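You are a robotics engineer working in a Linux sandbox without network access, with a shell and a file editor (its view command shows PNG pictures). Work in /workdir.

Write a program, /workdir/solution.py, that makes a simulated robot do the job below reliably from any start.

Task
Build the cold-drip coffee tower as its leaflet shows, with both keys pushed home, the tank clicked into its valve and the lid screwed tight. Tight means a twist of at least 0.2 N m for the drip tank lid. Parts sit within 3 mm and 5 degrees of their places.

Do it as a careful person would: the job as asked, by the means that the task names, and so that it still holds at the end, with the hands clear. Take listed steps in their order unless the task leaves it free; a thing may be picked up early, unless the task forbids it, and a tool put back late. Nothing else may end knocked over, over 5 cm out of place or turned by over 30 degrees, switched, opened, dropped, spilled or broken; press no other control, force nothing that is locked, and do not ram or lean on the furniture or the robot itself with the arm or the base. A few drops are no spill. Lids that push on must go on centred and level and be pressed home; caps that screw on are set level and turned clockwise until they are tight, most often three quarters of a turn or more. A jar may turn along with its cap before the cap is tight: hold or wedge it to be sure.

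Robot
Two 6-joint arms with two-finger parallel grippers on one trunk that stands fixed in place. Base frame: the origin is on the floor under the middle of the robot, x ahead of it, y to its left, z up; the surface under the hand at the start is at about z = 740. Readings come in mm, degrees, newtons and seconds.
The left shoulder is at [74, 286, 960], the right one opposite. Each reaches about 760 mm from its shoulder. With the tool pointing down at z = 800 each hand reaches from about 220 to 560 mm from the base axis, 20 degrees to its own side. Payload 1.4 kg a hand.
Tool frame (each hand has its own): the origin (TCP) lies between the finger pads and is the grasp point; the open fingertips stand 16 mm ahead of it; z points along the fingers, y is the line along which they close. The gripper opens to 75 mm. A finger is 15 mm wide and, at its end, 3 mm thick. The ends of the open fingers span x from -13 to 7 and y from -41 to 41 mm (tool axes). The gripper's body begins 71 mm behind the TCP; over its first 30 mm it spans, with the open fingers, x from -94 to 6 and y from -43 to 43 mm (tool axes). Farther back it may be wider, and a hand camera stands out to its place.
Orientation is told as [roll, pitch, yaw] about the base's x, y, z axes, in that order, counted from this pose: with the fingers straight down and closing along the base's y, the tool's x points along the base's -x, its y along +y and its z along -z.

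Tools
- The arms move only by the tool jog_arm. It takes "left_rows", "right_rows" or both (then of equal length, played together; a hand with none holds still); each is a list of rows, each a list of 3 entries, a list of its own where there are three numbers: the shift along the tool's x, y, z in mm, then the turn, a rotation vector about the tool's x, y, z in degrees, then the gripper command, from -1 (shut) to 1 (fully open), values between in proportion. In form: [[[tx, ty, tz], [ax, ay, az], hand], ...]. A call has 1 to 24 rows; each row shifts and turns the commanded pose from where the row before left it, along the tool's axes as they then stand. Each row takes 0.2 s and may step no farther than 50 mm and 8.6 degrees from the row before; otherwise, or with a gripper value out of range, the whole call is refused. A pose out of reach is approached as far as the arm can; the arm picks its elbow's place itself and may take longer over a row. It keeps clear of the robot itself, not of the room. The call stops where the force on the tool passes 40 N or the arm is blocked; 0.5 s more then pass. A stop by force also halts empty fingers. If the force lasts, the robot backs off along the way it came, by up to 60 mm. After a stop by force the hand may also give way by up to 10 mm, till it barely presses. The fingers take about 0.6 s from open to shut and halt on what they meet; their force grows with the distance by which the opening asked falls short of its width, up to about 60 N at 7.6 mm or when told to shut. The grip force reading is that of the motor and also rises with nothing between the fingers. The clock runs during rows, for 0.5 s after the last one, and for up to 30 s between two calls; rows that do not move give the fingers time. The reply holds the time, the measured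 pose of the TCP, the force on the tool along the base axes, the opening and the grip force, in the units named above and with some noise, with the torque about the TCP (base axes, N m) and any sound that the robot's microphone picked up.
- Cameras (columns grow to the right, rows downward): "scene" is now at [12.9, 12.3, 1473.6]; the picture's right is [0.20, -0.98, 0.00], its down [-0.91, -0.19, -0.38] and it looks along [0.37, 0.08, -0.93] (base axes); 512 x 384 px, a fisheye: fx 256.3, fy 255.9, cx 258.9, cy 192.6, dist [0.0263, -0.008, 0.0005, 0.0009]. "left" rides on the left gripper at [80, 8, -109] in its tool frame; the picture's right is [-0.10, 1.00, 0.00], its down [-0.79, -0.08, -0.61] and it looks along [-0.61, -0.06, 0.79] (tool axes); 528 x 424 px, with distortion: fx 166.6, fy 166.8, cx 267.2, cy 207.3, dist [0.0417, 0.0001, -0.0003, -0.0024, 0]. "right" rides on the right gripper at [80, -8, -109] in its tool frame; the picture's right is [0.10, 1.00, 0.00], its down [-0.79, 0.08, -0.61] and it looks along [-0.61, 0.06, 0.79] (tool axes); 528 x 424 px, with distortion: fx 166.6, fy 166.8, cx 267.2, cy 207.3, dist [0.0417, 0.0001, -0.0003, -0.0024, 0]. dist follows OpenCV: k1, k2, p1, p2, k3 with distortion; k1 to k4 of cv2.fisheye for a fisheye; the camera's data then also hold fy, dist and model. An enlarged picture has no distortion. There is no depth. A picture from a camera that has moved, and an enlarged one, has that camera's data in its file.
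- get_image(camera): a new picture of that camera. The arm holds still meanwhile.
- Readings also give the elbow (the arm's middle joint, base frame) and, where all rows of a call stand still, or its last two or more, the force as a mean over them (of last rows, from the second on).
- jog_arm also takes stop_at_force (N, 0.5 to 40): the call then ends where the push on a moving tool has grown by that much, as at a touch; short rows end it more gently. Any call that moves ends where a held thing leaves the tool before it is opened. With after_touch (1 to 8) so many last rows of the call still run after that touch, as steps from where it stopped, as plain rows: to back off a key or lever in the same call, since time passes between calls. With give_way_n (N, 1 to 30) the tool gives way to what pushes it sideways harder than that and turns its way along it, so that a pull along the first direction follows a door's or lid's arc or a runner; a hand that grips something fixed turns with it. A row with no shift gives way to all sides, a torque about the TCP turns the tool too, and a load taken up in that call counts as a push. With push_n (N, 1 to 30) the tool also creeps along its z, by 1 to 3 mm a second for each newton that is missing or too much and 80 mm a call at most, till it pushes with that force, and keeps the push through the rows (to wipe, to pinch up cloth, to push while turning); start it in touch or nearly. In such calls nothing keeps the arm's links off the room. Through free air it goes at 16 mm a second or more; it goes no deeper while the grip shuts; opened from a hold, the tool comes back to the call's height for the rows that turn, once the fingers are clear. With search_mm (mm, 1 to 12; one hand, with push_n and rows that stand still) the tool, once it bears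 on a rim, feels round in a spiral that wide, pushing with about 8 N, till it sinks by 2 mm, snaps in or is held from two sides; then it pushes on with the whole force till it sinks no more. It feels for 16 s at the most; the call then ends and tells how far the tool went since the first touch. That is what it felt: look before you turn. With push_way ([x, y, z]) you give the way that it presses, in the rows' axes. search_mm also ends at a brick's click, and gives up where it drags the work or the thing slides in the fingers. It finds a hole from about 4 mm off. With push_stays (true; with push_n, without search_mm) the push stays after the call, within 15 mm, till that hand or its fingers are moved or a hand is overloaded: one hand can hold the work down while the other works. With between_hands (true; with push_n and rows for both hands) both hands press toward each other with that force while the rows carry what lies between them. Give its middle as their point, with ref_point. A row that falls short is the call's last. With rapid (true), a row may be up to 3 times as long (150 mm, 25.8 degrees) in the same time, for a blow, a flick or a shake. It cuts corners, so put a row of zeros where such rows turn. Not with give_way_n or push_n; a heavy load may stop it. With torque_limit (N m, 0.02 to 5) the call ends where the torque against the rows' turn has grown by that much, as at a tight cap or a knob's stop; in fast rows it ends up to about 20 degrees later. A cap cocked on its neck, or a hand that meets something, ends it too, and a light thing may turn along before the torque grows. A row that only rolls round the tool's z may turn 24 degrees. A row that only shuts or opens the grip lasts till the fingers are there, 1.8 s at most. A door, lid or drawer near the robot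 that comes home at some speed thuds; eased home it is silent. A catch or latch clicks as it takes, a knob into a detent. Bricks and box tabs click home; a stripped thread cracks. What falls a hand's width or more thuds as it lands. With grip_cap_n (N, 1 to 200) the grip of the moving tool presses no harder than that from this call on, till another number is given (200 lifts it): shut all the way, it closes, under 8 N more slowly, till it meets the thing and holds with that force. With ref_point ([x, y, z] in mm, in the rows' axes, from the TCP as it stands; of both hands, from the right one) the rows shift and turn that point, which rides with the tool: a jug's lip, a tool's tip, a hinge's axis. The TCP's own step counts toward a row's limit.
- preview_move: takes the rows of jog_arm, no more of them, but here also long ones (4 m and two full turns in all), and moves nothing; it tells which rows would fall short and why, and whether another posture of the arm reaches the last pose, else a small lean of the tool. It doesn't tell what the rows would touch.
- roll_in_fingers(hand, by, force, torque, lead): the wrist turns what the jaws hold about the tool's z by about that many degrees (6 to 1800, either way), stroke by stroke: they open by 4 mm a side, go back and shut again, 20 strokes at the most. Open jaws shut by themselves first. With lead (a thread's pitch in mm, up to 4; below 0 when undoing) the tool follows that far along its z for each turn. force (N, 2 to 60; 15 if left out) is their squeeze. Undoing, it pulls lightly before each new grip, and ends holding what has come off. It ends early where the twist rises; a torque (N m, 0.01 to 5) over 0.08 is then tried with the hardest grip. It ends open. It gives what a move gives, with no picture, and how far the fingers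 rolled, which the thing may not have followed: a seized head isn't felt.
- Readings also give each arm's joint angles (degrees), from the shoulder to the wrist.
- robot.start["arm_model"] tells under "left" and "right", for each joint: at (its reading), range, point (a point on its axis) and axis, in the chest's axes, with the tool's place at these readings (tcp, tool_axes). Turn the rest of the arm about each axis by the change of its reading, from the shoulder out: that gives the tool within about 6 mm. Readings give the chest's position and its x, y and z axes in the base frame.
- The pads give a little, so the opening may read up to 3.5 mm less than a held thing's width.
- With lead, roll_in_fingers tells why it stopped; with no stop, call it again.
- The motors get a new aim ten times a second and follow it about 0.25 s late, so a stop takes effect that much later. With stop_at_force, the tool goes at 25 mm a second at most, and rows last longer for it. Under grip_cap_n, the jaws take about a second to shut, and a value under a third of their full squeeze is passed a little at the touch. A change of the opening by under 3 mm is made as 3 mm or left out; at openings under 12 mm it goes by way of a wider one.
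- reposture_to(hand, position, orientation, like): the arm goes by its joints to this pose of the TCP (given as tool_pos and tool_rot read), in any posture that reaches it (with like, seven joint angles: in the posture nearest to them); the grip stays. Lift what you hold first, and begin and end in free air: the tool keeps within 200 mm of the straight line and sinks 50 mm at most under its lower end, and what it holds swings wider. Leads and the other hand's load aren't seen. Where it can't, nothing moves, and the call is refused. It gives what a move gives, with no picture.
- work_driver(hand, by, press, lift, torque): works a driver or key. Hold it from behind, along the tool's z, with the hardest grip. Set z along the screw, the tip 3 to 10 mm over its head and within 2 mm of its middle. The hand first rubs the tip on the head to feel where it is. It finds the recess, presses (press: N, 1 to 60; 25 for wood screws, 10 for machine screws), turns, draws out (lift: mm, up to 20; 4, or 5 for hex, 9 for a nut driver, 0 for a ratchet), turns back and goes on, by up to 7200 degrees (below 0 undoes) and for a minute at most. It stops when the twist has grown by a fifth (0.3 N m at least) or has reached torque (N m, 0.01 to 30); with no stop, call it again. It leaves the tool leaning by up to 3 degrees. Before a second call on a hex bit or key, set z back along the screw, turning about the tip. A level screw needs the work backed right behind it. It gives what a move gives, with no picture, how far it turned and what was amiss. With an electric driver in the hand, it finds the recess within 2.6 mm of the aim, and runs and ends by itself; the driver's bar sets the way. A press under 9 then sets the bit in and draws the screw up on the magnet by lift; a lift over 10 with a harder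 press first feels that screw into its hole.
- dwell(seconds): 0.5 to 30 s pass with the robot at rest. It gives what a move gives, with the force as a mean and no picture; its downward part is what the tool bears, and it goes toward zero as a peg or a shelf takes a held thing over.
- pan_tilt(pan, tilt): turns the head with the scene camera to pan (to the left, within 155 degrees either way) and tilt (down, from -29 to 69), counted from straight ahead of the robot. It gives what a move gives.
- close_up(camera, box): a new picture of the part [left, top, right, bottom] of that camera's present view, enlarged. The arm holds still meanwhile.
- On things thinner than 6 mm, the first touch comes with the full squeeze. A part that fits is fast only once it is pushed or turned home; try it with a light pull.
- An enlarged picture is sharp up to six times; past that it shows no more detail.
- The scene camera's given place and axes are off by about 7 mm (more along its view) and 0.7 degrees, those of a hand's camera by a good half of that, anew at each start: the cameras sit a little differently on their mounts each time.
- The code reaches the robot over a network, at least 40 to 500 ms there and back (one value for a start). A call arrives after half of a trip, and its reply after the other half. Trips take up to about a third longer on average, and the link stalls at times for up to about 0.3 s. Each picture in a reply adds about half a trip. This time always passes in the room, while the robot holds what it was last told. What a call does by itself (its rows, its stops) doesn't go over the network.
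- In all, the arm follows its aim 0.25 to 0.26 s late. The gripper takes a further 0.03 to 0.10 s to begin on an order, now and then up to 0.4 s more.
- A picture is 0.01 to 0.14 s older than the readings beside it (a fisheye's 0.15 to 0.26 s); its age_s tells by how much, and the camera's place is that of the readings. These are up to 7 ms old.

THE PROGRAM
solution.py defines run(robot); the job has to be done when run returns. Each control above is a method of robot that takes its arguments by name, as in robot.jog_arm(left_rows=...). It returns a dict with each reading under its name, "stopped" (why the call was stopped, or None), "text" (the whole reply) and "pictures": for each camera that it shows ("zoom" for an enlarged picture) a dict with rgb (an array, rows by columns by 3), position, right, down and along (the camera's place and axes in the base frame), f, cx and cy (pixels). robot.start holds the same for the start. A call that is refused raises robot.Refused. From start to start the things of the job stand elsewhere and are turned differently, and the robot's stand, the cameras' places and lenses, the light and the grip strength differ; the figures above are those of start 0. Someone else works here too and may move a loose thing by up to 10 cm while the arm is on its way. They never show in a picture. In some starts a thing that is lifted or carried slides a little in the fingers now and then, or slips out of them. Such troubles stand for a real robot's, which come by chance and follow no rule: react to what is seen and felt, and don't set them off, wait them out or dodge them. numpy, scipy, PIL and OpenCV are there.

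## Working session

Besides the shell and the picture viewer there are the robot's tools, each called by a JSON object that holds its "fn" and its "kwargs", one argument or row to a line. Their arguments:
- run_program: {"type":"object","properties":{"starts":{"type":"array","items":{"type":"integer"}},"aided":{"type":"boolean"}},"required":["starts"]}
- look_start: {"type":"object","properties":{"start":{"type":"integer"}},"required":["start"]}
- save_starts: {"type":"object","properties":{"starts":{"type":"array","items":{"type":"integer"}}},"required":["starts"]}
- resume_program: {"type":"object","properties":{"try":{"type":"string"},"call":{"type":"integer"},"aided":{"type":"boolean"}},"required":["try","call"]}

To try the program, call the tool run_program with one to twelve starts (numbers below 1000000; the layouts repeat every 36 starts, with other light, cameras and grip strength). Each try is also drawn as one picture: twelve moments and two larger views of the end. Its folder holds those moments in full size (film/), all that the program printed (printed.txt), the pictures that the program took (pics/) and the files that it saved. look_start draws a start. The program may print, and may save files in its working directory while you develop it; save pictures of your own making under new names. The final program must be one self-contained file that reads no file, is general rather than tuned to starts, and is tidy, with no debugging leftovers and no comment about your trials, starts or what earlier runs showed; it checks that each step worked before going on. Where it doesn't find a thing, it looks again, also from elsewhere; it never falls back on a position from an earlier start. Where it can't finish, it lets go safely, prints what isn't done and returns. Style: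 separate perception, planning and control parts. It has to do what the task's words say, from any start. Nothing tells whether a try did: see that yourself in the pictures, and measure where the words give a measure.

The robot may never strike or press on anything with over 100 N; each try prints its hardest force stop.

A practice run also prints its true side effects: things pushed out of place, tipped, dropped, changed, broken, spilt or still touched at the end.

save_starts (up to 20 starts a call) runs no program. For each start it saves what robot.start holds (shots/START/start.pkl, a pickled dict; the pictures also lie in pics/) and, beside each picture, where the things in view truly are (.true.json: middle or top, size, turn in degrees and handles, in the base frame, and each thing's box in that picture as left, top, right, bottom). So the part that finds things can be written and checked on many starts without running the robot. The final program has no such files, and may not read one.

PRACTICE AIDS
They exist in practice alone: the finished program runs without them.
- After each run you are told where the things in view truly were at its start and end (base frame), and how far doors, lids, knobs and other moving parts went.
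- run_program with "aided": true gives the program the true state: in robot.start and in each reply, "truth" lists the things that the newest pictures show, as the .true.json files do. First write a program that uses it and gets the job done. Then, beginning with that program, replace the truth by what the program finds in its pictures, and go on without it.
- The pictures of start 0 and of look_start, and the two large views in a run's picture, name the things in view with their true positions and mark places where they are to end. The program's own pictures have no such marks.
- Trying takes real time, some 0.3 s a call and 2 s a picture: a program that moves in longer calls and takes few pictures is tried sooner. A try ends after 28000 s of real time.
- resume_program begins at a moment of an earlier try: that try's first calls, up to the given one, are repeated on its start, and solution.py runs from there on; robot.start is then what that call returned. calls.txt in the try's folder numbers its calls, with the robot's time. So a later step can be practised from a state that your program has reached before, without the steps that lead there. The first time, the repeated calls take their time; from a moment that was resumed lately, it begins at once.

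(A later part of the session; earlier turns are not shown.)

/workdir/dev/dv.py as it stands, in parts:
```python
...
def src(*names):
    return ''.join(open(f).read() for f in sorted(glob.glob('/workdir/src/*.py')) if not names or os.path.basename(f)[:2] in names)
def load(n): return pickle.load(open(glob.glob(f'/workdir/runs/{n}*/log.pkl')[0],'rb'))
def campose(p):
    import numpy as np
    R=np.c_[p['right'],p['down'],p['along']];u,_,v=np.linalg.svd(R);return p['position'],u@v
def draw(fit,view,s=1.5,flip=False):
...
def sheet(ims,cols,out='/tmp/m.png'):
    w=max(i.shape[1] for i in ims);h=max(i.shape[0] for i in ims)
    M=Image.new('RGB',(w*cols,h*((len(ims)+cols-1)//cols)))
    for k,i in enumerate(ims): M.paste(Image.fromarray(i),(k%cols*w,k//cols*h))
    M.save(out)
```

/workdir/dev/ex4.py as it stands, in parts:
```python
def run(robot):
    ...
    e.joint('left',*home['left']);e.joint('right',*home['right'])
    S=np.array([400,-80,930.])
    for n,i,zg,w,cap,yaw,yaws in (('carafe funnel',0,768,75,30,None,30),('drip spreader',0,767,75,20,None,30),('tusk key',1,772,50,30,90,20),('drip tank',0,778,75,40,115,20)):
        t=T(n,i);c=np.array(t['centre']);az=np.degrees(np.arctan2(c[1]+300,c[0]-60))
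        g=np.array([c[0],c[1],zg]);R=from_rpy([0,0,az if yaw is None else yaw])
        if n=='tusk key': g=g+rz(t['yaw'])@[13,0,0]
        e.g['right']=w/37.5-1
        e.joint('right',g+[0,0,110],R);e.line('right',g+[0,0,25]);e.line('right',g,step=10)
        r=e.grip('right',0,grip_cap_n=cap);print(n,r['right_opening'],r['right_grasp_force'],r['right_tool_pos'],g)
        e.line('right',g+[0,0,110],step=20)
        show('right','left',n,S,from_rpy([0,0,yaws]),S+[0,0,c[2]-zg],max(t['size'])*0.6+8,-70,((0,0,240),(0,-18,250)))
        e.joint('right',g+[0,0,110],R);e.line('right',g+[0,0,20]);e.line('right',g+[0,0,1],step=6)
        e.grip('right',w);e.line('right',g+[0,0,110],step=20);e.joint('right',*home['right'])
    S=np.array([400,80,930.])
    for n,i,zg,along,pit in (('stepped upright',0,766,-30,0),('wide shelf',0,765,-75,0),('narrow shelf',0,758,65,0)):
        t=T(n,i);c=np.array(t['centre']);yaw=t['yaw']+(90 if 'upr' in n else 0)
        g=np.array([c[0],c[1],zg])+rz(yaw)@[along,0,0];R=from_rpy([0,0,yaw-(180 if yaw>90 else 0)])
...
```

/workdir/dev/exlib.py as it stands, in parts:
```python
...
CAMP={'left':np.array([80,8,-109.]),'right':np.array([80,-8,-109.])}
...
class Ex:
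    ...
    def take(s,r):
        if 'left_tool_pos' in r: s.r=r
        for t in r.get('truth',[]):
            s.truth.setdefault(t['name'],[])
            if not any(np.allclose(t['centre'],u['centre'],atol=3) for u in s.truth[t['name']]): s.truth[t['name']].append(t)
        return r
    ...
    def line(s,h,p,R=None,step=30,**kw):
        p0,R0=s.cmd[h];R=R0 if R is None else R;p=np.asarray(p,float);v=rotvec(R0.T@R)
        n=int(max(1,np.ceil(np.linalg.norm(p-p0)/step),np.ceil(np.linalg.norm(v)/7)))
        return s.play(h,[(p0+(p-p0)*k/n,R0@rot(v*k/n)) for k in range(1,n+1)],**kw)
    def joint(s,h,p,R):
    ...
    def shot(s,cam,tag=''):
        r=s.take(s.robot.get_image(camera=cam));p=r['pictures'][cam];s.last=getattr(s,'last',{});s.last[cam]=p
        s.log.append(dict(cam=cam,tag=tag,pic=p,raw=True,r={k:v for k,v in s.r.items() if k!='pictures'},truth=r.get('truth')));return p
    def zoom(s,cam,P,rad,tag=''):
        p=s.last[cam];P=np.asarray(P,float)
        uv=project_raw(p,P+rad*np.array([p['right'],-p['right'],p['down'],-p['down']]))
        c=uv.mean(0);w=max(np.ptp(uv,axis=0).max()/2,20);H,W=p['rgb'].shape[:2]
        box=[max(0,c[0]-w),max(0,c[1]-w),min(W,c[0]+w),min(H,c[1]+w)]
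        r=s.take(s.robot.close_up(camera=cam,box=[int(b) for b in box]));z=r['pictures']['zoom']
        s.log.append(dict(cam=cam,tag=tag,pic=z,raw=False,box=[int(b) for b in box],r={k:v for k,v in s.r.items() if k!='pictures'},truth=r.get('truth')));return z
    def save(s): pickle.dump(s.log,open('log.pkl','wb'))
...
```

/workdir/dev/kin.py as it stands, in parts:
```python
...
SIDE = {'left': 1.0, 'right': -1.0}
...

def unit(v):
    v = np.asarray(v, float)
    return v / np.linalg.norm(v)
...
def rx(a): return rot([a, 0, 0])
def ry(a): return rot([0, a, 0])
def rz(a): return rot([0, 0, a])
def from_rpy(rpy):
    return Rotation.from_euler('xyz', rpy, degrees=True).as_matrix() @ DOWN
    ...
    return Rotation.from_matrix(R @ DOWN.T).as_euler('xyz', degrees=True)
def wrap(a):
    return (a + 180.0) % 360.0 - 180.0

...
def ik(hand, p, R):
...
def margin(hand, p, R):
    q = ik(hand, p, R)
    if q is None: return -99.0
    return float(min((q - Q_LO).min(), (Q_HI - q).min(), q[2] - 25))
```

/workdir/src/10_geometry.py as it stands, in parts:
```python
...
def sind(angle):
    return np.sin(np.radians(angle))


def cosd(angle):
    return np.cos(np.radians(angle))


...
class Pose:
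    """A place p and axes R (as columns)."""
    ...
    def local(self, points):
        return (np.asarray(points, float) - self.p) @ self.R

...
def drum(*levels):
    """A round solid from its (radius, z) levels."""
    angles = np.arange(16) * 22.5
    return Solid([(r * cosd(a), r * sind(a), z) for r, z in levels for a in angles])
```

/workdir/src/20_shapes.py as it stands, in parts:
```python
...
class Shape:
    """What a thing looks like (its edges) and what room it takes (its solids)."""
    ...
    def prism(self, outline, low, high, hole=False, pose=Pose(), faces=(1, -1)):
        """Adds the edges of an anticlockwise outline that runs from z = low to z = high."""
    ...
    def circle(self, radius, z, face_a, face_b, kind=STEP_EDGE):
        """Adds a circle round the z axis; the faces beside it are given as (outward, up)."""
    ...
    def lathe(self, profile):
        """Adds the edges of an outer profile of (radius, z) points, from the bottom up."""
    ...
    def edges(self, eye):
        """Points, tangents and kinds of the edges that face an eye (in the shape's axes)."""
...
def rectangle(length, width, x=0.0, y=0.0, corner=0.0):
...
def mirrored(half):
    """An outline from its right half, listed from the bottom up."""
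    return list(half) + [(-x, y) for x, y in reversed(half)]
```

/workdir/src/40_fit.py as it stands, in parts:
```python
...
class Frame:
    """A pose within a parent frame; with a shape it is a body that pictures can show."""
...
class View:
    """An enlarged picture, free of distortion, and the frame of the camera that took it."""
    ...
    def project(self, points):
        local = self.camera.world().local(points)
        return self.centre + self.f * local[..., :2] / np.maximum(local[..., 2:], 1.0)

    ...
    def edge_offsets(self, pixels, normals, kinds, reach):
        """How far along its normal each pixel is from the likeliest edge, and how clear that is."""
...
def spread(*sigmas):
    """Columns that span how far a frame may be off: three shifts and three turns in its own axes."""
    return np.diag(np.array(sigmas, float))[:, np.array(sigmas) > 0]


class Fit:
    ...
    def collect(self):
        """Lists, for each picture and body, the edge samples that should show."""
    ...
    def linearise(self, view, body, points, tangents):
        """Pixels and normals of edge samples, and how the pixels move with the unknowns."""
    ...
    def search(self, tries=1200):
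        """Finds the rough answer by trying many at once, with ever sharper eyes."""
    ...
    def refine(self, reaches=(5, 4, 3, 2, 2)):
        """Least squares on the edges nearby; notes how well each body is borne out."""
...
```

View /tmp/m.png

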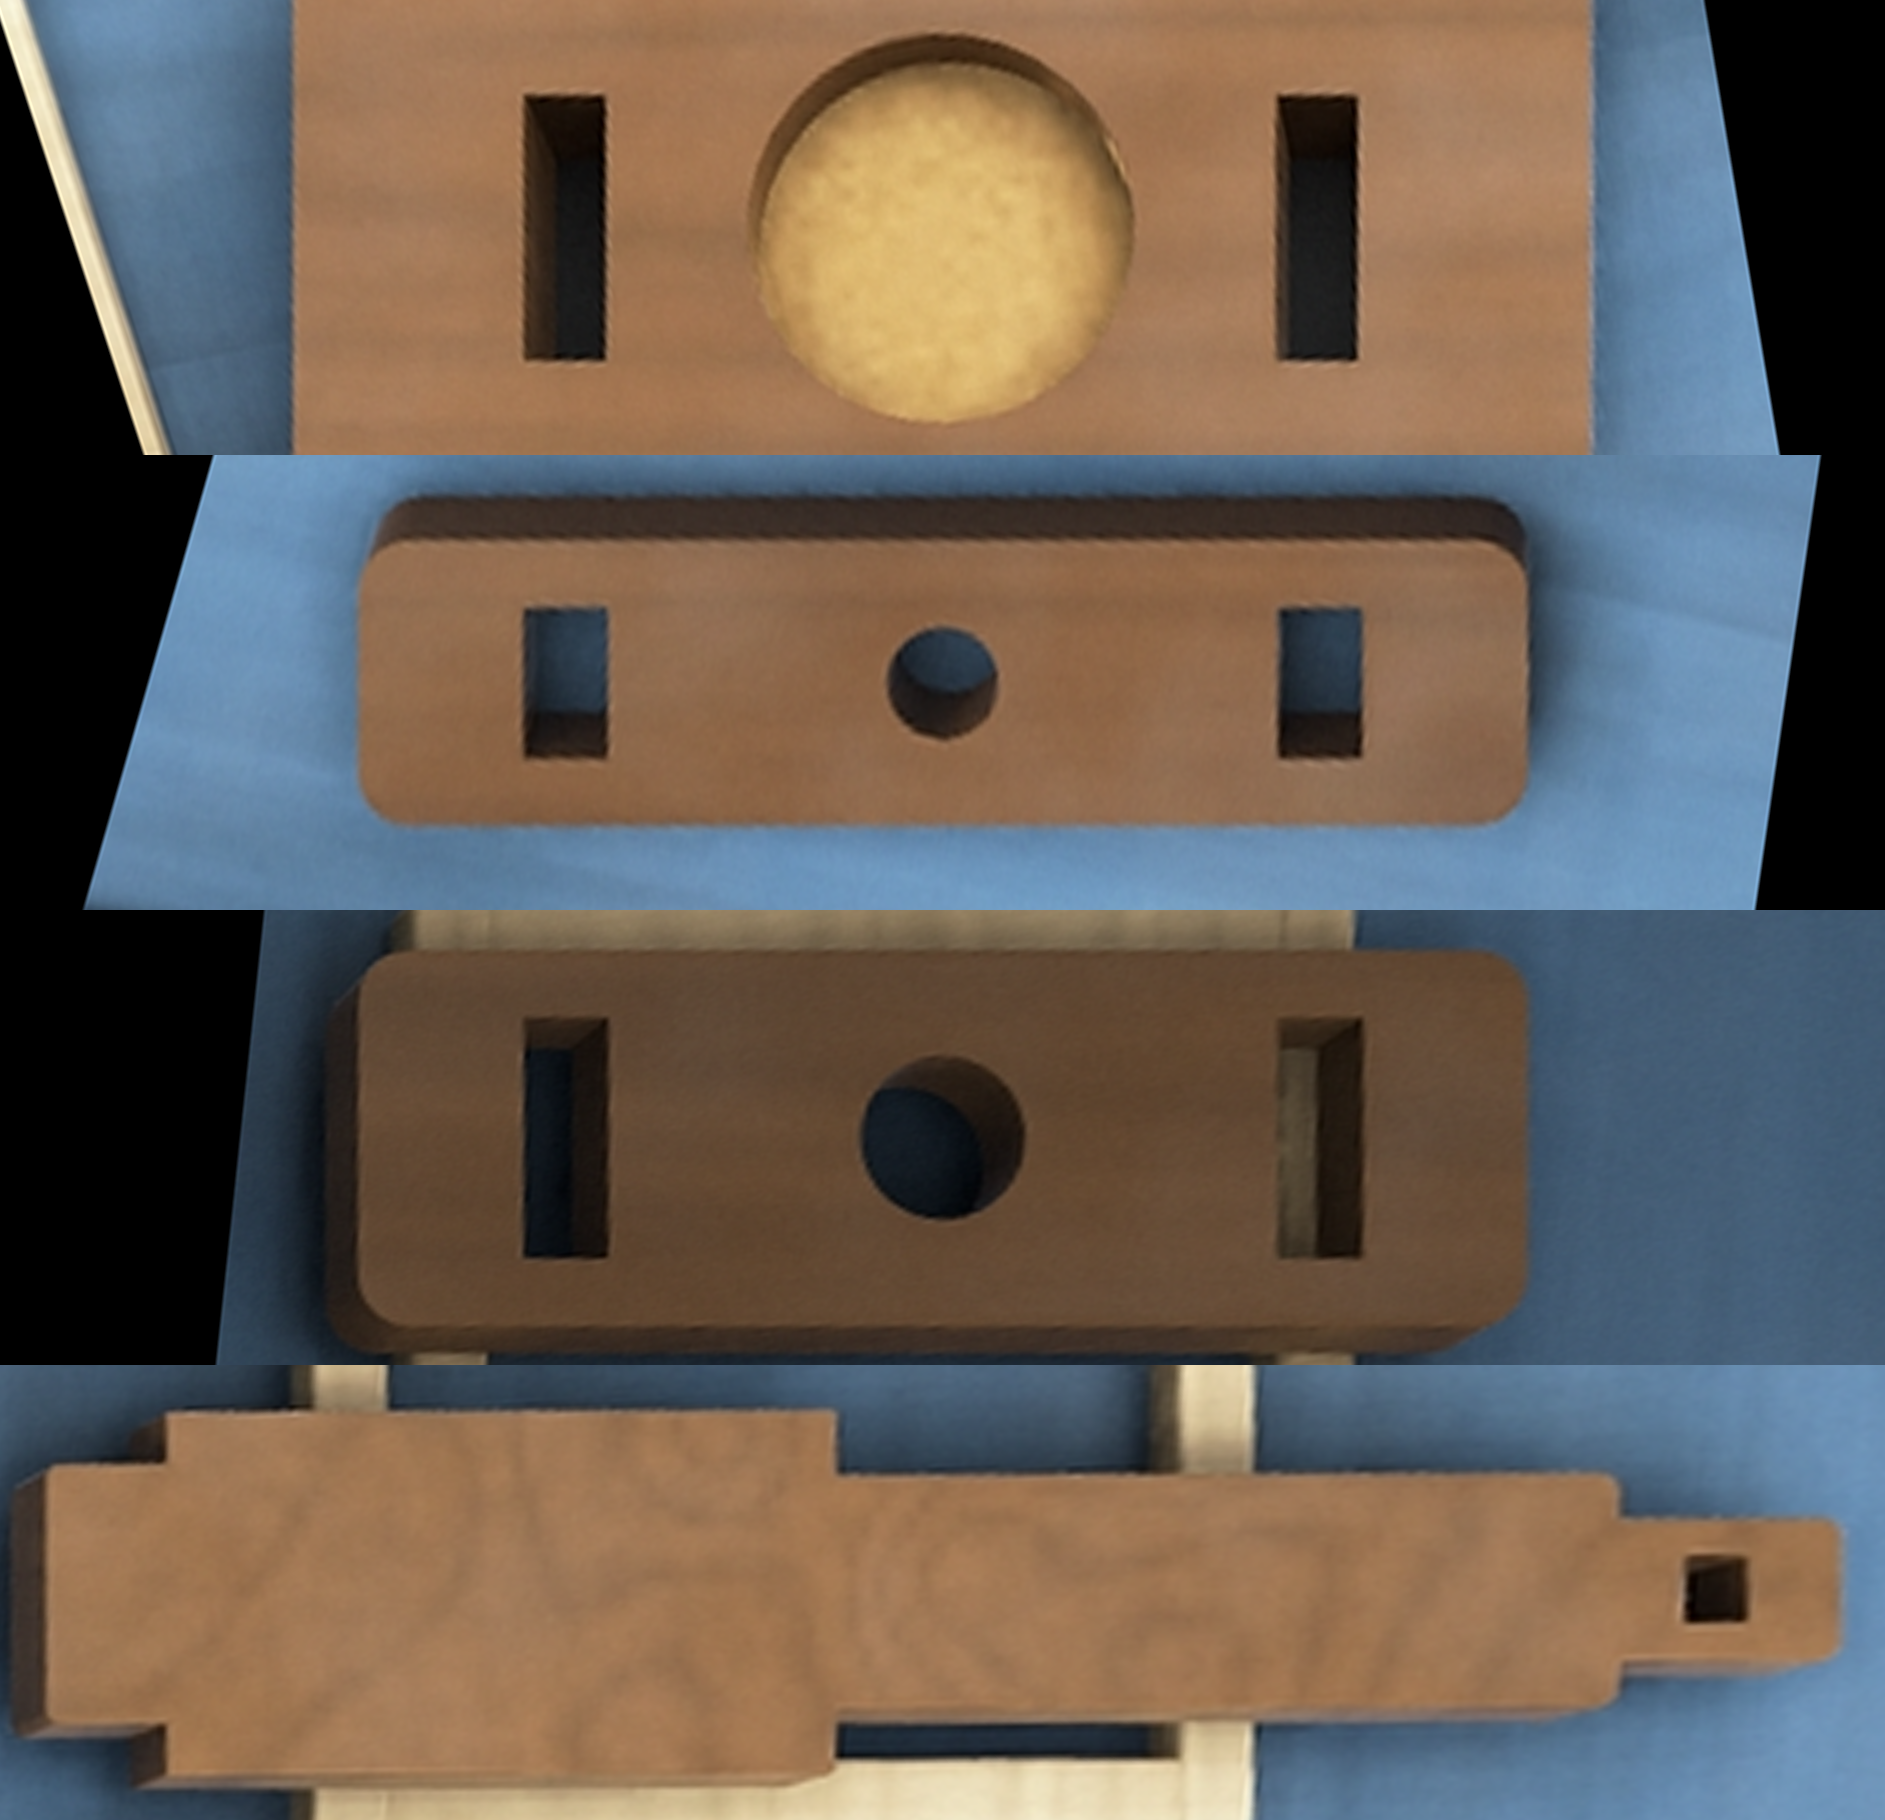

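```bash
cd /workdir; cat > dev/dims.py <<'EOF'
import sys;sys.path.insert(0,'/workdir/dev')
from dv import *
exec(src('00','10','20','40'))
exec(open('/workdir/dev/kin.py').read().replace('def unit','def _u').replace('def wrap','def _w'))
np.set_printoptions(precision=2,suppress=True,linewidth=200)
L6,L7,L8=load('006'),load('007'),load('008')
def circ(r,n=24): return [(r*cosd(a),r*sind(a)) for a in np.arange(n)*360/n]
def base(p):
    s=Shape([box((-94,94),(-60,60),(0,24)),box((-100,100),(-54,54),(0,24))])
    s.prism(rectangle(200,120,corner=p['c']),2,24,faces=(1,))
    s.prism(rectangle(p['ml'],p['mw']),0,2,faces=(-1,))
    for x in (-1,1): s.prism(rectangle(p['st'],p['sw'],x=x*p['sx']),2,24,hole=True,faces=(1,))
    s.circle(p['r'],24,(0,1),(0,1));return s
def shelf(w):
  def f(p):
    s=Shape([box((-84,84),(-w/2,w/2),(0,10)),box((-90,90),(6-w/2,w/2-6),(0,10))]);s.prism(rectangle(180,w,corner=p['c']),0,10)
    for x in (-1,1): s.prism(rectangle(p['st'],p['sw'],x=x*p['sx']),0,10,hole=True)
    s.circle(p['r'],10,(0,1),(0,1));return s
  return f
def upr(p):
    s=Shape([box((-18,18),(-6,6),(0,240)),box((-28,28),(-6,6),(19,121)),box((-10,10),(-5,5),(240,275))]);P=Pose(R=rx(90))
    s.prism(mirrored([(p['a'],0),(p['a'],p['h0']),(28,p['h0']),(28,p['h1']),(p['b'],p['h1']),(p['b'],p['h2']),(p['t'],p['h2']),(p['t'],276)]),-6,6,pose=P)
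    s.prism(rectangle(p['kw'],p['kh'],y=p['kz']),-6,6,hole=True,pose=P);return s
def carafe(p):
    s=Shape([drum((29,0),(29,50))],glass=True).lathe([(p['rb'],0),(29,2),(29,p['h1']),(p['rn'],p['h2']),(p['rn'],72)])
    s.circle(p['ri'],72,(0,1),(0,1)).circle(p['rf'],p['hf'],(0,1),(0,1))
    for k in ('z1','z2'): s.circle(29.1,p[k],(1,0),(1,0),WHITE_LINE)
    return s
def chamber(p):
    s=Shape([drum((26,20),(26,80))],glass=True).lathe([(p['rs']-1.5,0),(p['rs'],1.5),(p['rs'],p['h1']),(26,p['h1']),(26,80)])
    s.circle(p['ri'],80,(0,1),(0,1)).circle(p['ri'],p['hf'],(0,1),(0,1)).circle(26.1,p['z1'],(1,0),(1,0),WHITE_LINE)
    return s
def tank(p):
    s=Shape([drum((29,26),(29,80))],glass=True).lathe([(p['rs']-1.5,0),(p['rs'],1.5),(p['rs'],p['h1']),(29,p['h2']),(29,p['h3']),(p['rn'],p['h4']),(p['rn'],96)])
    for k in ('z1','z2','z3'): s.circle(29.1,p[k],(1,0),(1,0),WHITE_LINE)
    for k in ('o1','o2'): s.circle(p['rs']+.3,p[k],(1,0),(1,0))
    return s
def funnel(p):
    return Shape([drum((24,8),(24,19)),drum((17,1),(17,8))]).lathe([(p['r0'],0),(p['r'],2),(p['r'],p['h']),(24,p['h']),(24,p['H'])])
def spreader(p):
    return Shape([drum((28,7),(28,17)),drum((22,1),(22,7))]).lathe([(p['r0'],0),(p['r'],2),(p['r'],p['h']),(28,p['h']),(28,p['H'])]).circle(p['ri'],p['H'],(0,1),(0,1))
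def valve(p):
    return Shape([drum((16,26),(16,44)),drum((7.5,6),(7.5,26))]).lathe([(p['r0'],0),(p['r'],p['h0']),(p['r'],p['h']),(16,p['h']),(16,44)]).circle(p['ri'],44,(0,1),(0,1))
def lid(p):
    return Shape([drum((29,0),(29,14))]).lathe([(p['r'],0),(p['r'],p['h']),(p['rt'],14)])
def filt(p):
    return Shape([drum((22,0),(22,3)),drum((3.5,3),(3.5,73))]).lathe([(22,0),(22,p['h']),(p['r'],p['h']),(p['r'],73),(2,74)]).circle(p['ri'],p['h'],(0,1),(0,1))
def key(p):
    s=Shape([box((p['x'],21),(-7.5,7.5),(0,22)),box((-19,7),(-4.5,4.5),(0,8))],spacing=1.5)
    s.prism(rectangle(21-p['x'],16,x=(21+p['x'])/2),0,22)
    s.prism([(p['x'],p['w']),(-17,p['w']),(-21,p['wt']),(-21,-p['wt']),(-17,-p['w']),(p['x'],-p['w'])],0,p['h']);return s
def solve(build,p,shots,n=6):
    fits=[]
    for l,pose,sp in shots:
        v=View(l['pic'],Frame(Pose(*campose(l['pic']))));b=Frame(pose,shape=build(p))
        f=Fit([v],[b],{b:sp}).search().refine();fits.append(f)
    keys=list(p)
    for it in range(n):
        A=np.eye(len(keys))/2.0;g=np.zeros(len(keys))
        for f in fits:
            b=f.bodies[0];v=f.views[0];b.shape=build(p);f.refine((3,2));eye=b.pose.local(v.camera.pose.p)
            P,T,K=b.shape.edges(eye);f.collect();keep=np.array([np.abs(f.sets[0][2]-q).sum(1).min()<1e-9 for q in P])
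            px,nn,S=f.linearise(v,b,P,T);o,c=v.edge_offsets(px,nn,K,4 if it<3 else 2);w=c*keep/(1+(o/(1.5 if it<3 else .6))**2)
            J=(nn[:,:,None]*S).sum(1);D=np.zeros((len(P),len(keys)))
            for j,k in enumerate(keys):
                P2=build({**p,k:p[k]+1e-4}).edges(eye)[0]
                if len(P2)==len(P): D[:,j]=((v.project(b.pose(P2))-px)*nn).sum(1)/1e-4
            H=np.linalg.inv((J.T*w)@J+np.eye(J.shape[1]));B=(D.T*w)@J
            A+=(D.T*w)@D-B@H@B.T;g+=D.T@(w*o)-B@H@(J.T@(w*o))
        d=np.linalg.solve(A,g)
        for k,x in zip(keys,d): p[k]+=x
    print({k:round(float(v),2) for k,v in p.items()},[round(f.support[f.bodies[0]],2) for f in fits])
    return [draw(f,f.views[0],0.8,True) for f in fits]
S6=spread(10,10,10,2,2,2);S5=spread(8,8,8,2,2,0)
def held(l,dz,R=np.eye(3),ex=(0,0,0)): return (l,Pose(np.array(l['r']['right_tool_pos'])+ex,R)@Pose([0,0,dz]),spread(6,6,5,3,3,0))
ims=[]
B=Pose([423,50,740],rz(-102))
ims+=solve(base,dict(c=8,ml=200,mw=120,st=12.6,sw=40.6,sx=58,r=29.8),[(l,B,S6) for l in (L6[1],L6[6],L8[50])])[-1:]
ims+=solve(shelf(44),dict(c=8,st=13,sw=23,sx=58,r=8.5),[(l,Pose([585,41,740],rz(103)),S6) for l in (L6[2],L6[8])])[-1:]
ims+=solve(shelf(58),dict(c=8,st=13,sw=37,sx=58,r=12.5),[(l,Pose([465,399,748],rz(6)),S6) for l in (L6[3],L6[10])])[:1]
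ims+=solve(upr,dict(a=20,h0=18.5,h1=121.5,b=18,h2=242,t=11,kw=10.4,kh=9.6,kz=256.8),[(L6[4],Pose([x,y,754],rz(-84)@rx(-90))@Pose([0,0,-138]),S6) for x,y in((498,222),(489,309))])[:1]
ims+=solve(carafe,dict(rb=27.5,h1=50,rn=20.7,h2=64,ri=17.5,rf=26,hf=4,z1=22,z2=40),[held(L7[4],-80),held(L7[6],-80),(L6[14],Pose([452,-119,740]),S5),held(L7[2],-80)])
ims+=solve(chamber,dict(rs=11.5,h1=20,ri=23,hf=23,z1=50),[held(L7[20],-83),held(L7[22],-83),(L6[20],Pose([421,-281,740]),S5),(L6[22],Pose([421,-281,740]),S5)])
TK=Pose([357,-170,769],rz(115)@ry(-90))@Pose([0,0,-48])
ims+=solve(tank,dict(rs=10.5,h1=14,h2=26,h3=80,h4=83,rn=26,z1=41,z2=58,z3=74,o1=5,o2=7.5),[(L6[38],TK,S5),(L6[40],TK,S5)])
ims+=solve(funnel,dict(r0=15.4,r=17.1,h=8,H=19),[held(L8[10],-27),held(L8[12],-27),(L6[18],Pose([262,-143,740]),S5)])[1:]
ims+=solve(spreader,dict(r0=20.3,r=22,h=7,H=17,ri=26),[held(L8[14],-28),held(L8[16],-28),(L6[26],Pose([280,-29,740]),S5),(L6[28],Pose([280,-29,740]),S5)])[1::2]
Rv=from_rpy([0,0,30])@from_rpy([0,-15,-19]).T
ims+=solve(valve,dict(r0=4,r=7.8,h0=6,h=26,ri=13),[held(L7[k],-52,Rv) for k in (43,45,47,49)])[:2]
ims+=solve(lid,dict(r=29.5,h=12.5,rt=28),[held(L7[k],-24) for k in (52,54,58)]+[(L6[32],Pose([414,-379,740]),S5)])[-1:]
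ims+=solve(filt,dict(h=3,r=3.5,ri=19),[(L6[24],Pose([589,-154,740]),S5)])
ims+=solve(key,dict(x=7,w=4.9,wt=3,h=8),[(L6[36],Pose([299,-306,740],rz(-90)),spread(8,8,8,2,2,3))])
sheet(ims,5)
EOF
python3 dev/dims.py
```

```text
{'c': 8.18, 'ml': 198.01, 'mw': 120.54, 'st': 12.42, 'sw': 40.53, 'sx': 57.93, 'r': 29.72} [0.96, 0.87, 0.93]
{'c': 7.8, 'st': 12.86, 'sw': 22.93, 'sx': 58.06, 'r': 8.34} [0.97, 0.94]
{'c': 7.73, 'st': 12.87, 'sw': 36.85, 'sx': 58.03, 'r': 12.45} [0.96, 0.92]
{'a': 20.06, 'h0': 18.54, 'h1': 121.69, 'b': 17.97, 'h2': 241.93, 't': 10.94, 'kw': 10.12, 'kh': 9.35, 'kz': 257.02} [0.82, 0.91]
{'rb': 25.38, 'h1': 49.8, 'rn': 20.95, 'h2': 62.87, 'ri': 17.91, 'rf': 26.44, 'hf': 3.95, 'z1': 22.22, 'z2': 40.25} [0.28, 0.58, 0.77, 0.69]
{'rs': 11.75, 'h1': 20.1, 'ri': 22.94, 'hf': 22.99, 'z1': 49.72} [0.5, 0.3, 0.76, 0.79]
{'rs': 11.02, 'h1': 14.35, 'h2': 25.74, 'h3': 80.26, 'h4': 83.64, 'rn': 25.48, 'z1': 41.38, 'z2': 58.78, 'z3': 73.43, 'o1': 3.88, 'o2': 6.54} [0.55, 0.67]
{'r0': 15.29, 'r': 17.18, 'h': 7.83, 'H': 18.89} [0.69, 0.34, 0.88]
{'r0': 20.55, 'r': 22.24, 'h': 7.0, 'H': 17.1, 'ri': 26.4} [0.72, 0.78, 0.9, 0.84]
{'r0': 3.13, 'r': 7.92, 'h0': 5.7, 'h': 25.88, 'ri': 12.42} [0.81, 0.65, 0.73, 0.56]
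{'r': 28.31, 'h': 12.29, 'rt': 27.02} [0.53, 0.38, 0.53, 0.67]
{'h': 2.46, 'r': 3.94, 'ri': 18.88} [0.88]
{'x': 7.33, 'w': 4.58, 'wt': 3.33, 'h': 8.43} [0.75]
```

View /tmp/m.png

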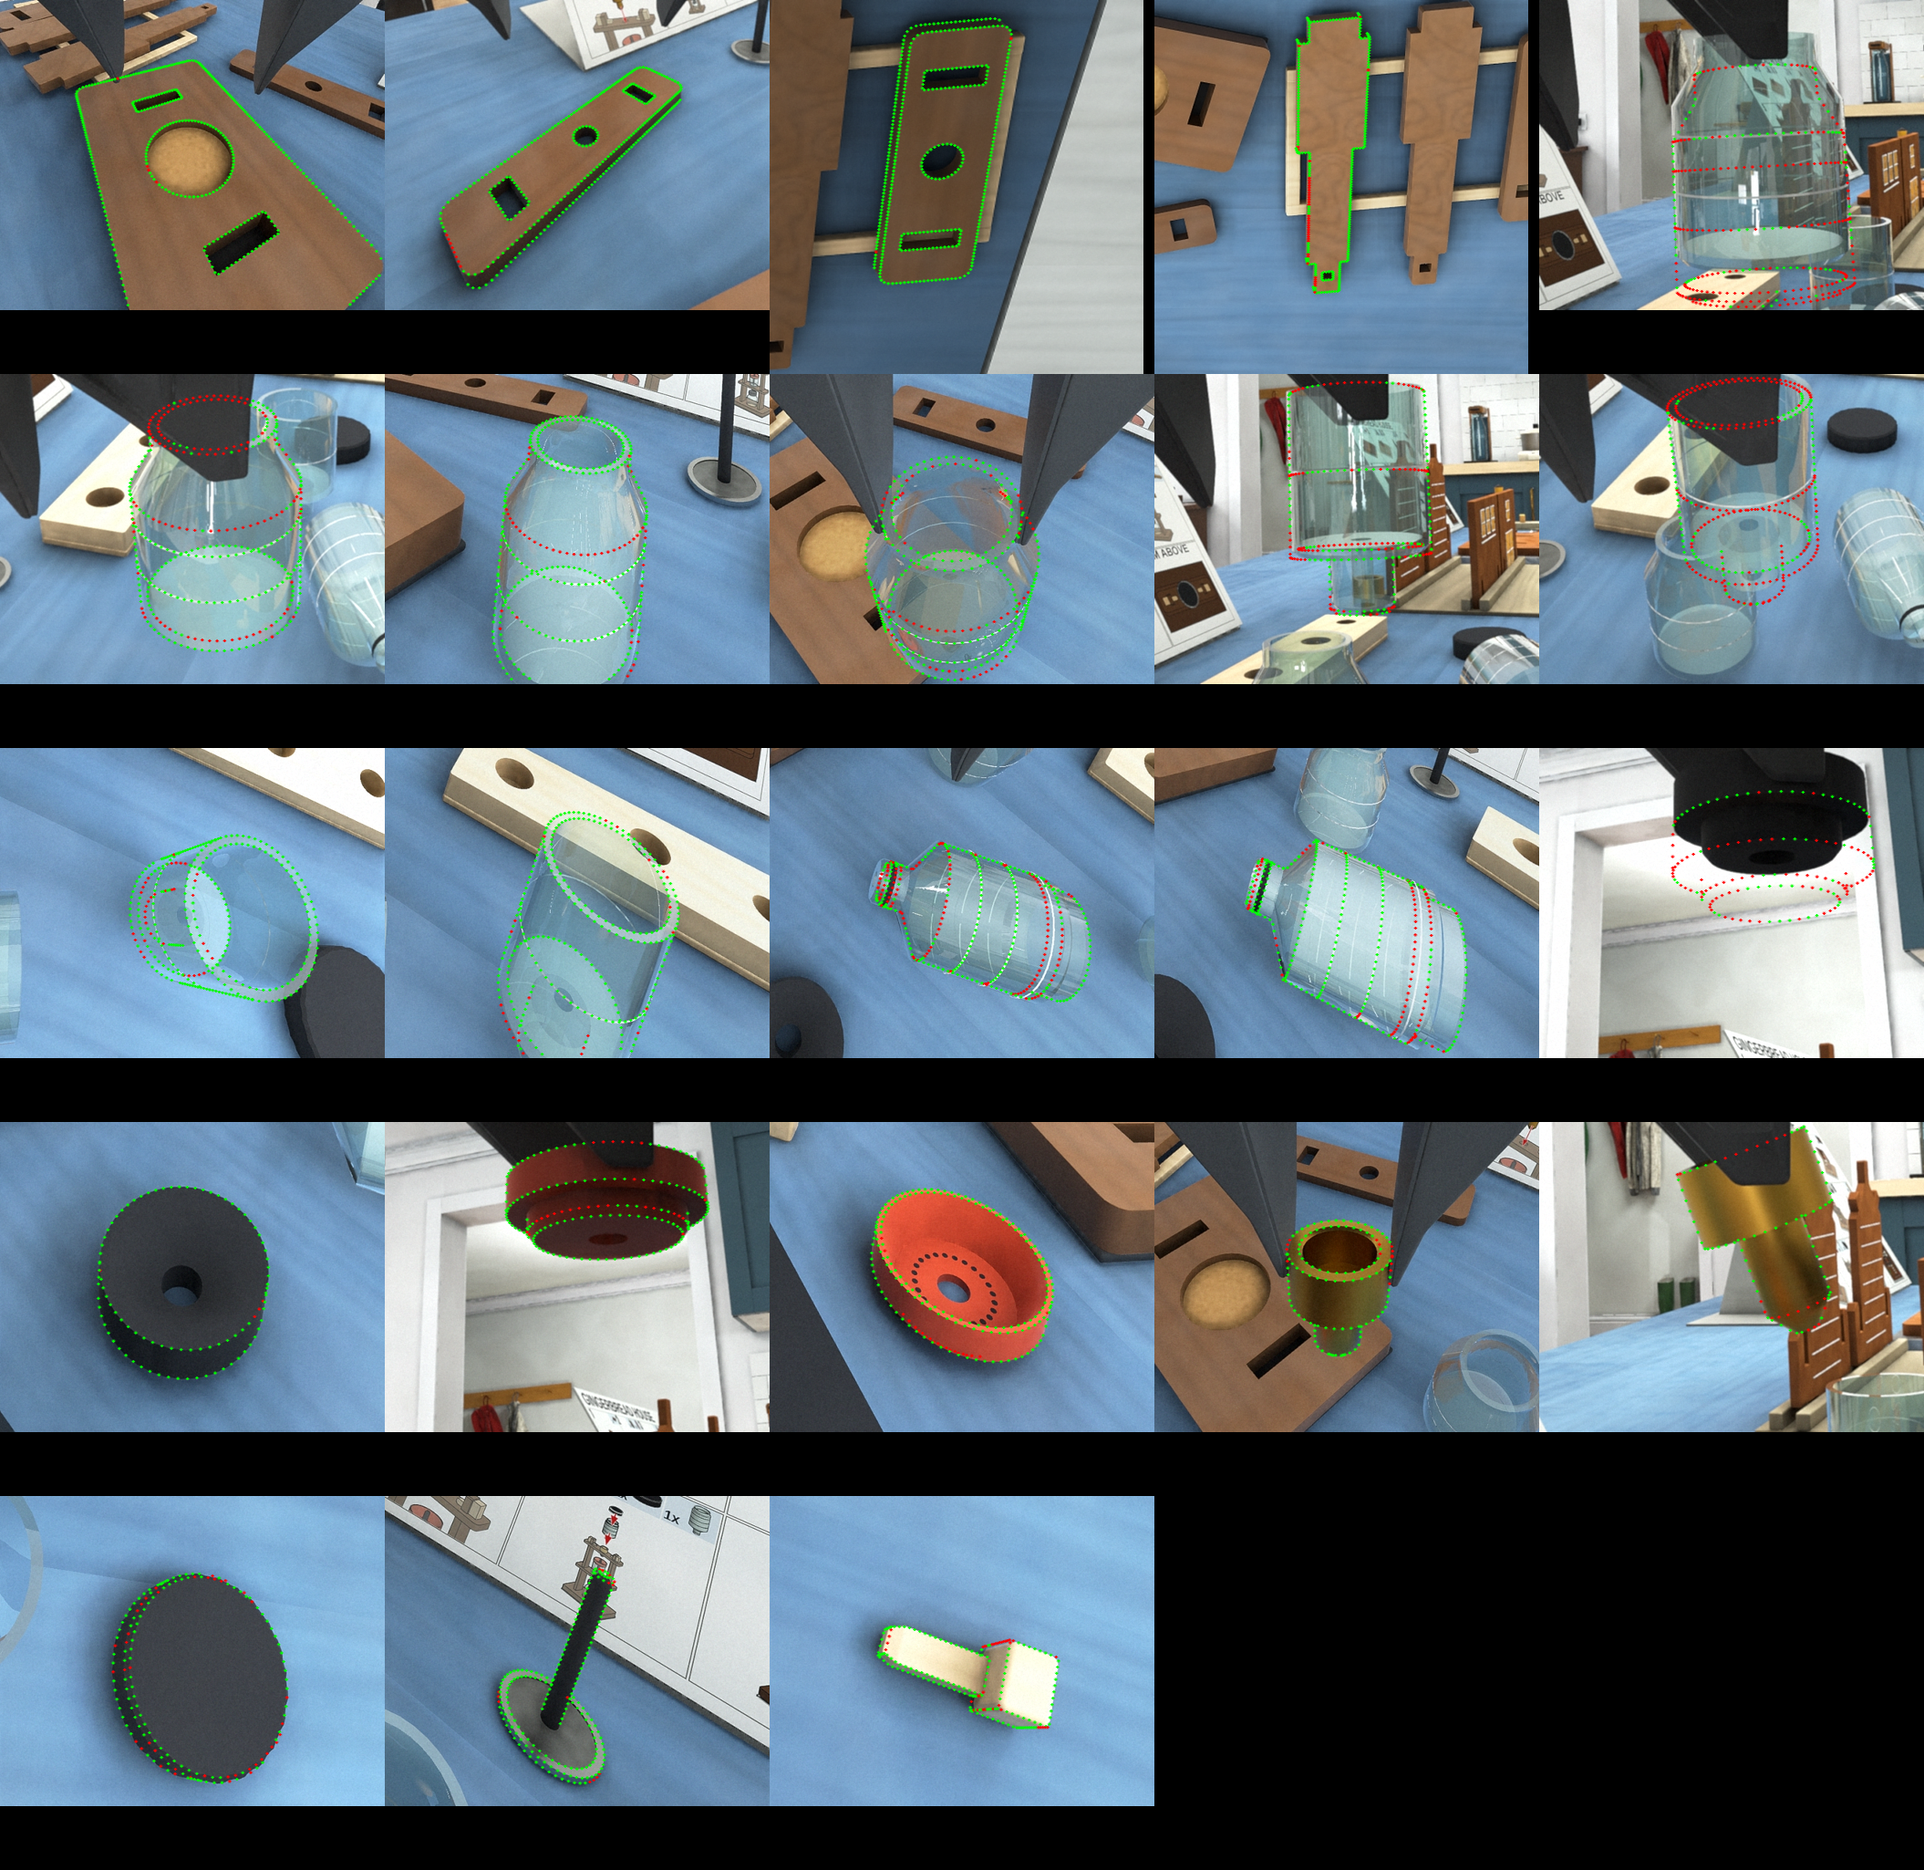

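```bash
cd /workdir; cat > dev/ex5.py <<'EOF'
def run(robot):
    e=Ex(robot);T=lambda n,i=0:e.truth[n][i]
    rng=np.random.default_rng(1)
    park={'left':([170,560,980],from_rpy([0,0,60])),'right':([170,-560,980],from_rpy([0,0,-60]))}
    for h in SIDE: e.joint(h,*park[h])
    e.take(robot.pan_tilt(pan=0,tilt=60)); e.shot('scene')
    for x in (330,570):
        for y in (380,130,-120,-370): e.zoom('scene',[x,y,750],165,'survey')
    c=np.array(T('coffee tower base')['centre']);c[2]=764
    e.zoom('scene',c,125,'base')
    for h in SIDE:
        e.joint(h,[330,SIDE[h]*300,950],from_rpy([0,0,0]))
        e.shot(h,'fing');e.zoom(h,e.pose(h)[0]+[15,0,30],70,'fing')
        n=0
        while n<26:
            R=from_rpy([0,rng.uniform(-85,5),rng.uniform(-100,100)-SIDE[h]*35])@rz(rng.uniform(-25,25))
            p=c+[rng.uniform(-130,130),rng.uniform(-150,150)+SIDE[h]*60,rng.uniform(110,330)]
            if margin(h,p,R)<5: continue
            q=ik(h,p,R)
            if q[1]<-10 or q[2]>140: continue
            cp=p+R@CAMP[h];d=R.T@unit(c-cp)
            if cp[2]<860 or d[2]<0.8 or d[0]<-0.42 or abs(d[1])>.4: continue
            e.joint(h,p,R);e.shot(h,'cal');e.zoom(h,c,135,'cal');n+=1
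            if n%6==0:
                for dv in ([0,4,0],[0,-4,0],[4,0,0],[-4,0,0]):
                    e.line(h,e.cmd[h][0]+dv);e.zoom(h,c,135,'small')
        e.joint(h,[330,SIDE[h]*300,950],from_rpy([0,0,0]));e.joint(h,*park[h])
    e.zoom('scene',c,125,'base')
    e.save()
EOF
cat dev/kin.py dev/exlib.py dev/ex5.py > solution.py
```

```text
(no output)
```

{"fn": "run_program", "kwargs": {
  "starts": [0,7,9],
  "aided": true
}}

```text
start 0: the program crashed; ended at 22 s after 22 calls; force stops 0; side effects: none; picture: runs/009_start0/film.png
truly, at the start (base frame, mm): coffee tower base middle [423.0, 50.0, 752.0], turned -102.0 degrees; stepped upright middle [498.0, 222.0, 754.0], turned -84.0 degrees; tusk key middle [268.0, 73.0, 751.0], turned -132.0 degrees; stepped upright middle [489.0, 309.0, 754.0], turned -84.0 degrees; tusk key middle [299.0, -306.0, 751.0], turned -90.0 degrees; wide shelf middle [465.0, 399.0, 753.0], turned 6.0 degrees; narrow shelf middle [585.0, 41.0, 745.0], turned 103.0 degrees; coffee carafe middle [452.0, -119.0, 776.0], turned -176.0 degrees; carafe funnel middle [262.0, -143.0, 749.0], turned -26.0 degrees; grounds chamber middle [421.0, -281.0, 780.0], turned 135.0 degrees; mesh filter middle [589.0, -154.0, 777.0], turned -10.0 degrees; drip spreader middle [280.0, -29.0, 748.0], turned 138.0 degrees; drip valve middle [548.0, -466.0, 762.0], turned 79.0 degrees; drip tank middle [357.0, -170.0, 769.0], turned 179.0 degrees; drip tank lid middle [414.0, -379.0, 747.0], turned -89.0 degrees; draining block middle [540.0, -305.0, 749.0], turned -90.0 degrees
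truly, at the end (base frame, mm): coffee tower base middle [423.0, 50.0, 752.0], turned -102.0 degrees; stepped upright middle [498.0, 222.0, 754.0], turned -84.0 degrees; tusk key middle [268.0, 73.0, 751.0], turned -132.0 degrees; stepped upright middle [489.0, 309.0, 754.0], turned -84.0 degrees; tusk key middle [299.0, -306.0, 751.0], turned -90.0 degrees; wide shelf middle [465.0, 399.0, 753.0], turned 6.0 degrees; narrow shelf middle [585.0, 41.0, 745.0], turned 103.0 degrees; coffee carafe middle [452.0, -119.0, 776.0], turned -176.0 degrees; carafe funnel middle [262.0, -143.0, 749.0], turned -26.0 degrees; grounds chamber middle [421.0, -281.0, 780.0], turned 135.0 degrees; mesh filter middle [589.0, -154.0, 777.0], turned -10.0 degrees; drip spreader middle [280.0, -29.0, 748.0], turned 138.0 degrees; drip valve middle [548.0, -466.0, 762.0], turned 79.0 degrees; drip tank middle [357.0, -170.0, 769.0], turned 179.0 degrees; drip tank lid middle [414.0, -379.0, 747.0], turned -89.0 degrees; biscuit railing middle [285.0, -570.0, 764.0], turned -90.0 degrees
Traceback (most recent call last):
  File "solution.py", line 154, in run
    e.joint(h,p,R);e.shot(h,'cal');e.zoom(h,c,135,'cal');n+=1
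                                   ~~~~~~^^^^^^^^^^^^^^^
  File "solution.py", line 124, in zoom
    r=s.take(s.robot.close_up(camera=cam,box=[int(b) for b in box]));z=r['pictures']['zoom']
             ~~~~~~~~~~~~~~~~^^^^^^^^^^^^^^^^^^^^^^^^^^^^^^^^^^^^^^
Refused: -90 is not a number from 0 to 424

start 7: the program crashed; ended at 17 s after 22 calls; force stops 0; side effects: none; picture: runs/009_start7/film.png
truly, at the start (base frame, mm): coffee tower base middle [426.0, 100.0, 752.0], turned -96.0 degrees; stepped upright middle [444.0, 267.0, 754.0], turned -95.0 degrees; tusk key middle [461.0, -147.0, 751.0], turned -85.0 degrees; stepped upright middle [451.0, 355.0, 754.0], turned -95.0 degrees; tusk key middle [468.0, -71.0, 751.0], turned 58.0 degrees; wide shelf middle [445.0, 448.0, 753.0], turned -5.0 degrees; narrow shelf middle [690.0, 138.0, 745.0], turned 112.0 degrees; coffee carafe middle [559.0, -8.0, 776.0], turned 135.0 degrees; carafe funnel middle [339.0, -223.0, 749.0], turned 54.0 degrees; grounds chamber middle [521.0, -186.0, 780.0], turned -165.0 degrees; mesh filter middle [425.0, -239.0, 777.0], turned -145.0 degrees; drip spreader middle [405.0, -329.0, 748.0], turned 170.0 degrees; drip valve middle [561.0, -378.0, 762.0], turned 22.0 degrees; drip tank middle [685.0, -174.0, 769.0], turned -3.0 degrees; drip tank lid middle [354.0, -121.0, 747.0], turned -21.0 degrees; biscuit railing middle [335.0, -520.0, 764.0], turned -90.0 degrees
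truly, at the end (base frame, mm): coffee tower base middle [426.0, 100.0, 752.0], turned -96.0 degrees; stepped upright middle [444.0, 267.0, 754.0], turned -95.0 degrees; tusk key middle [461.0, -147.0, 751.0], turned -85.0 degrees; stepped upright middle [451.0, 355.0, 754.0], turned -95.0 degrees; tusk key middle [468.0, -71.0, 751.0], turned 58.0 degrees; wide shelf middle [445.0, 448.0, 753.0], turned -5.0 degrees; narrow shelf middle [690.0, 138.0, 745.0], turned 112.0 degrees; coffee carafe middle [559.0, -8.0, 776.0], turned 135.0 degrees; carafe funnel middle [339.0, -223.0, 749.0], turned 54.0 degrees; grounds chamber middle [521.0, -186.0, 780.0], turned -165.0 degrees; mesh filter middle [425.0, -239.0, 777.0], turned -145.0 degrees; drip spreader middle [405.0, -329.0, 748.0], turned 170.0 degrees; drip valve middle [561.0, -378.0, 762.0], turned 22.0 degrees; drip tank middle [685.0, -174.0, 769.0], turned -3.0 degrees; drip tank lid middle [354.0, -121.0, 747.0], turned -21.0 degrees; biscuit railing middle [335.0, -620.0, 764.0], turned -90.0 degrees
Traceback (most recent call last):
  File "solution.py", line 154, in run
    e.joint(h,p,R);e.shot(h,'cal');e.zoom(h,c,135,'cal');n+=1
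                                   ~~~~~~^^^^^^^^^^^^^^^
  File "solution.py", line 124, in zoom
    r=s.take(s.robot.close_up(camera=cam,box=[int(b) for b in box]));z=r['pictures']['zoom']
             ~~~~~~~~~~~~~~~~^^^^^^^^^^^^^^^^^^^^^^^^^^^^^^^^^^^^^^
Refused: -91 is not a number from 0 to 424

start 9: the program crashed; ended at 31 s after 22 calls; force stops 0; side effects: none; picture: runs/009_start9/film.png
truly, at the start (base frame, mm): coffee tower base middle [430.0, 75.0, 752.0], turned -90.0 degrees; stepped upright middle [447.0, 285.0, 754.0], turned -90.0 degrees; tusk key middle [547.0, 144.0, 751.0], turned -156.0 degrees; stepped upright middle [446.0, 373.0, 754.0], turned -90.0 degrees; tusk key middle [549.0, 66.0, 751.0], turned 77.0 degrees; wide shelf middle [431.0, 465.0, 753.0], turned 0.0 degrees; narrow shelf middle [658.0, 139.0, 745.0], turned -81.0 degrees; coffee carafe middle [559.0, -60.0, 776.0], turned 110.0 degrees; carafe funnel middle [292.0, 122.0, 749.0], turned 143.0 degrees; grounds chamber middle [297.0, -305.0, 780.0], turned 91.0 degrees; mesh filter middle [461.0, -82.0, 777.0], turned -64.0 degrees; drip spreader middle [283.0, -32.0, 748.0], turned -145.0 degrees; drip valve middle [368.0, -200.0, 762.0], turned -154.0 degrees; drip tank middle [606.0, -196.0, 769.0], turned 152.0 degrees; drip tank lid middle [408.0, -338.0, 747.0], turned -112.0 degrees; draining block middle [540.0, -255.0, 749.0], turned -90.0 degrees
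truly, at the end (base frame, mm): coffee tower base middle [430.0, 75.0, 752.0], turned -90.0 degrees; stepped upright middle [447.0, 285.0, 754.0], turned -90.0 degrees; tusk key middle [547.0, 144.0, 751.0], turned -156.0 degrees; stepped upright middle [446.0, 373.0, 754.0], turned -90.0 degrees; tusk key middle [549.0, 66.0, 751.0], turned 77.0 degrees; wide shelf middle [431.0, 465.0, 753.0], turned 0.0 degrees; narrow shelf middle [658.0, 139.0, 745.0], turned -81.0 degrees; coffee carafe middle [559.0, -60.0, 776.0], turned 110.0 degrees; carafe funnel middle [292.0, 122.0, 749.0], turned 143.0 degrees; grounds chamber middle [297.0, -305.0, 780.0], turned 91.0 degrees; mesh filter middle [461.0, -82.0, 777.0], turned -64.0 degrees; drip spreader middle [283.0, -32.0, 748.0], turned -145.0 degrees; drip valve middle [368.0, -200.0, 762.0], turned -154.0 degrees; drip tank middle [606.0, -196.0, 769.0], turned 152.0 degrees; drip tank lid middle [408.0, -338.0, 747.0], turned -112.0 degrees; biscuit railing middle [285.0, -520.0, 764.0], turned -90.0 degrees
Traceback (most recent call last):
  File "solution.py", line 154, in run
    e.joint(h,p,R);e.shot(h,'cal');e.zoom(h,c,135,'cal');n+=1
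                                   ~~~~~~^^^^^^^^^^^^^^^
  File "solution.py", line 124, in zoom
    r=s.take(s.robot.close_up(camera=cam,box=[int(b) for b in box]));z=r['pictures']['zoom']
             ~~~~~~~~~~~~~~~~^^^^^^^^^^^^^^^^^^^^^^^^^^^^^^^^^^^^^^
Refused: -86 is not a number from 0 to 424
```

```bash
ls /workdir/runs
```

```text
002_start0
003_start0
004_start0
005_start0
006_start0
007_start0
008_start0
009_start0
009_start7
009_start9
```

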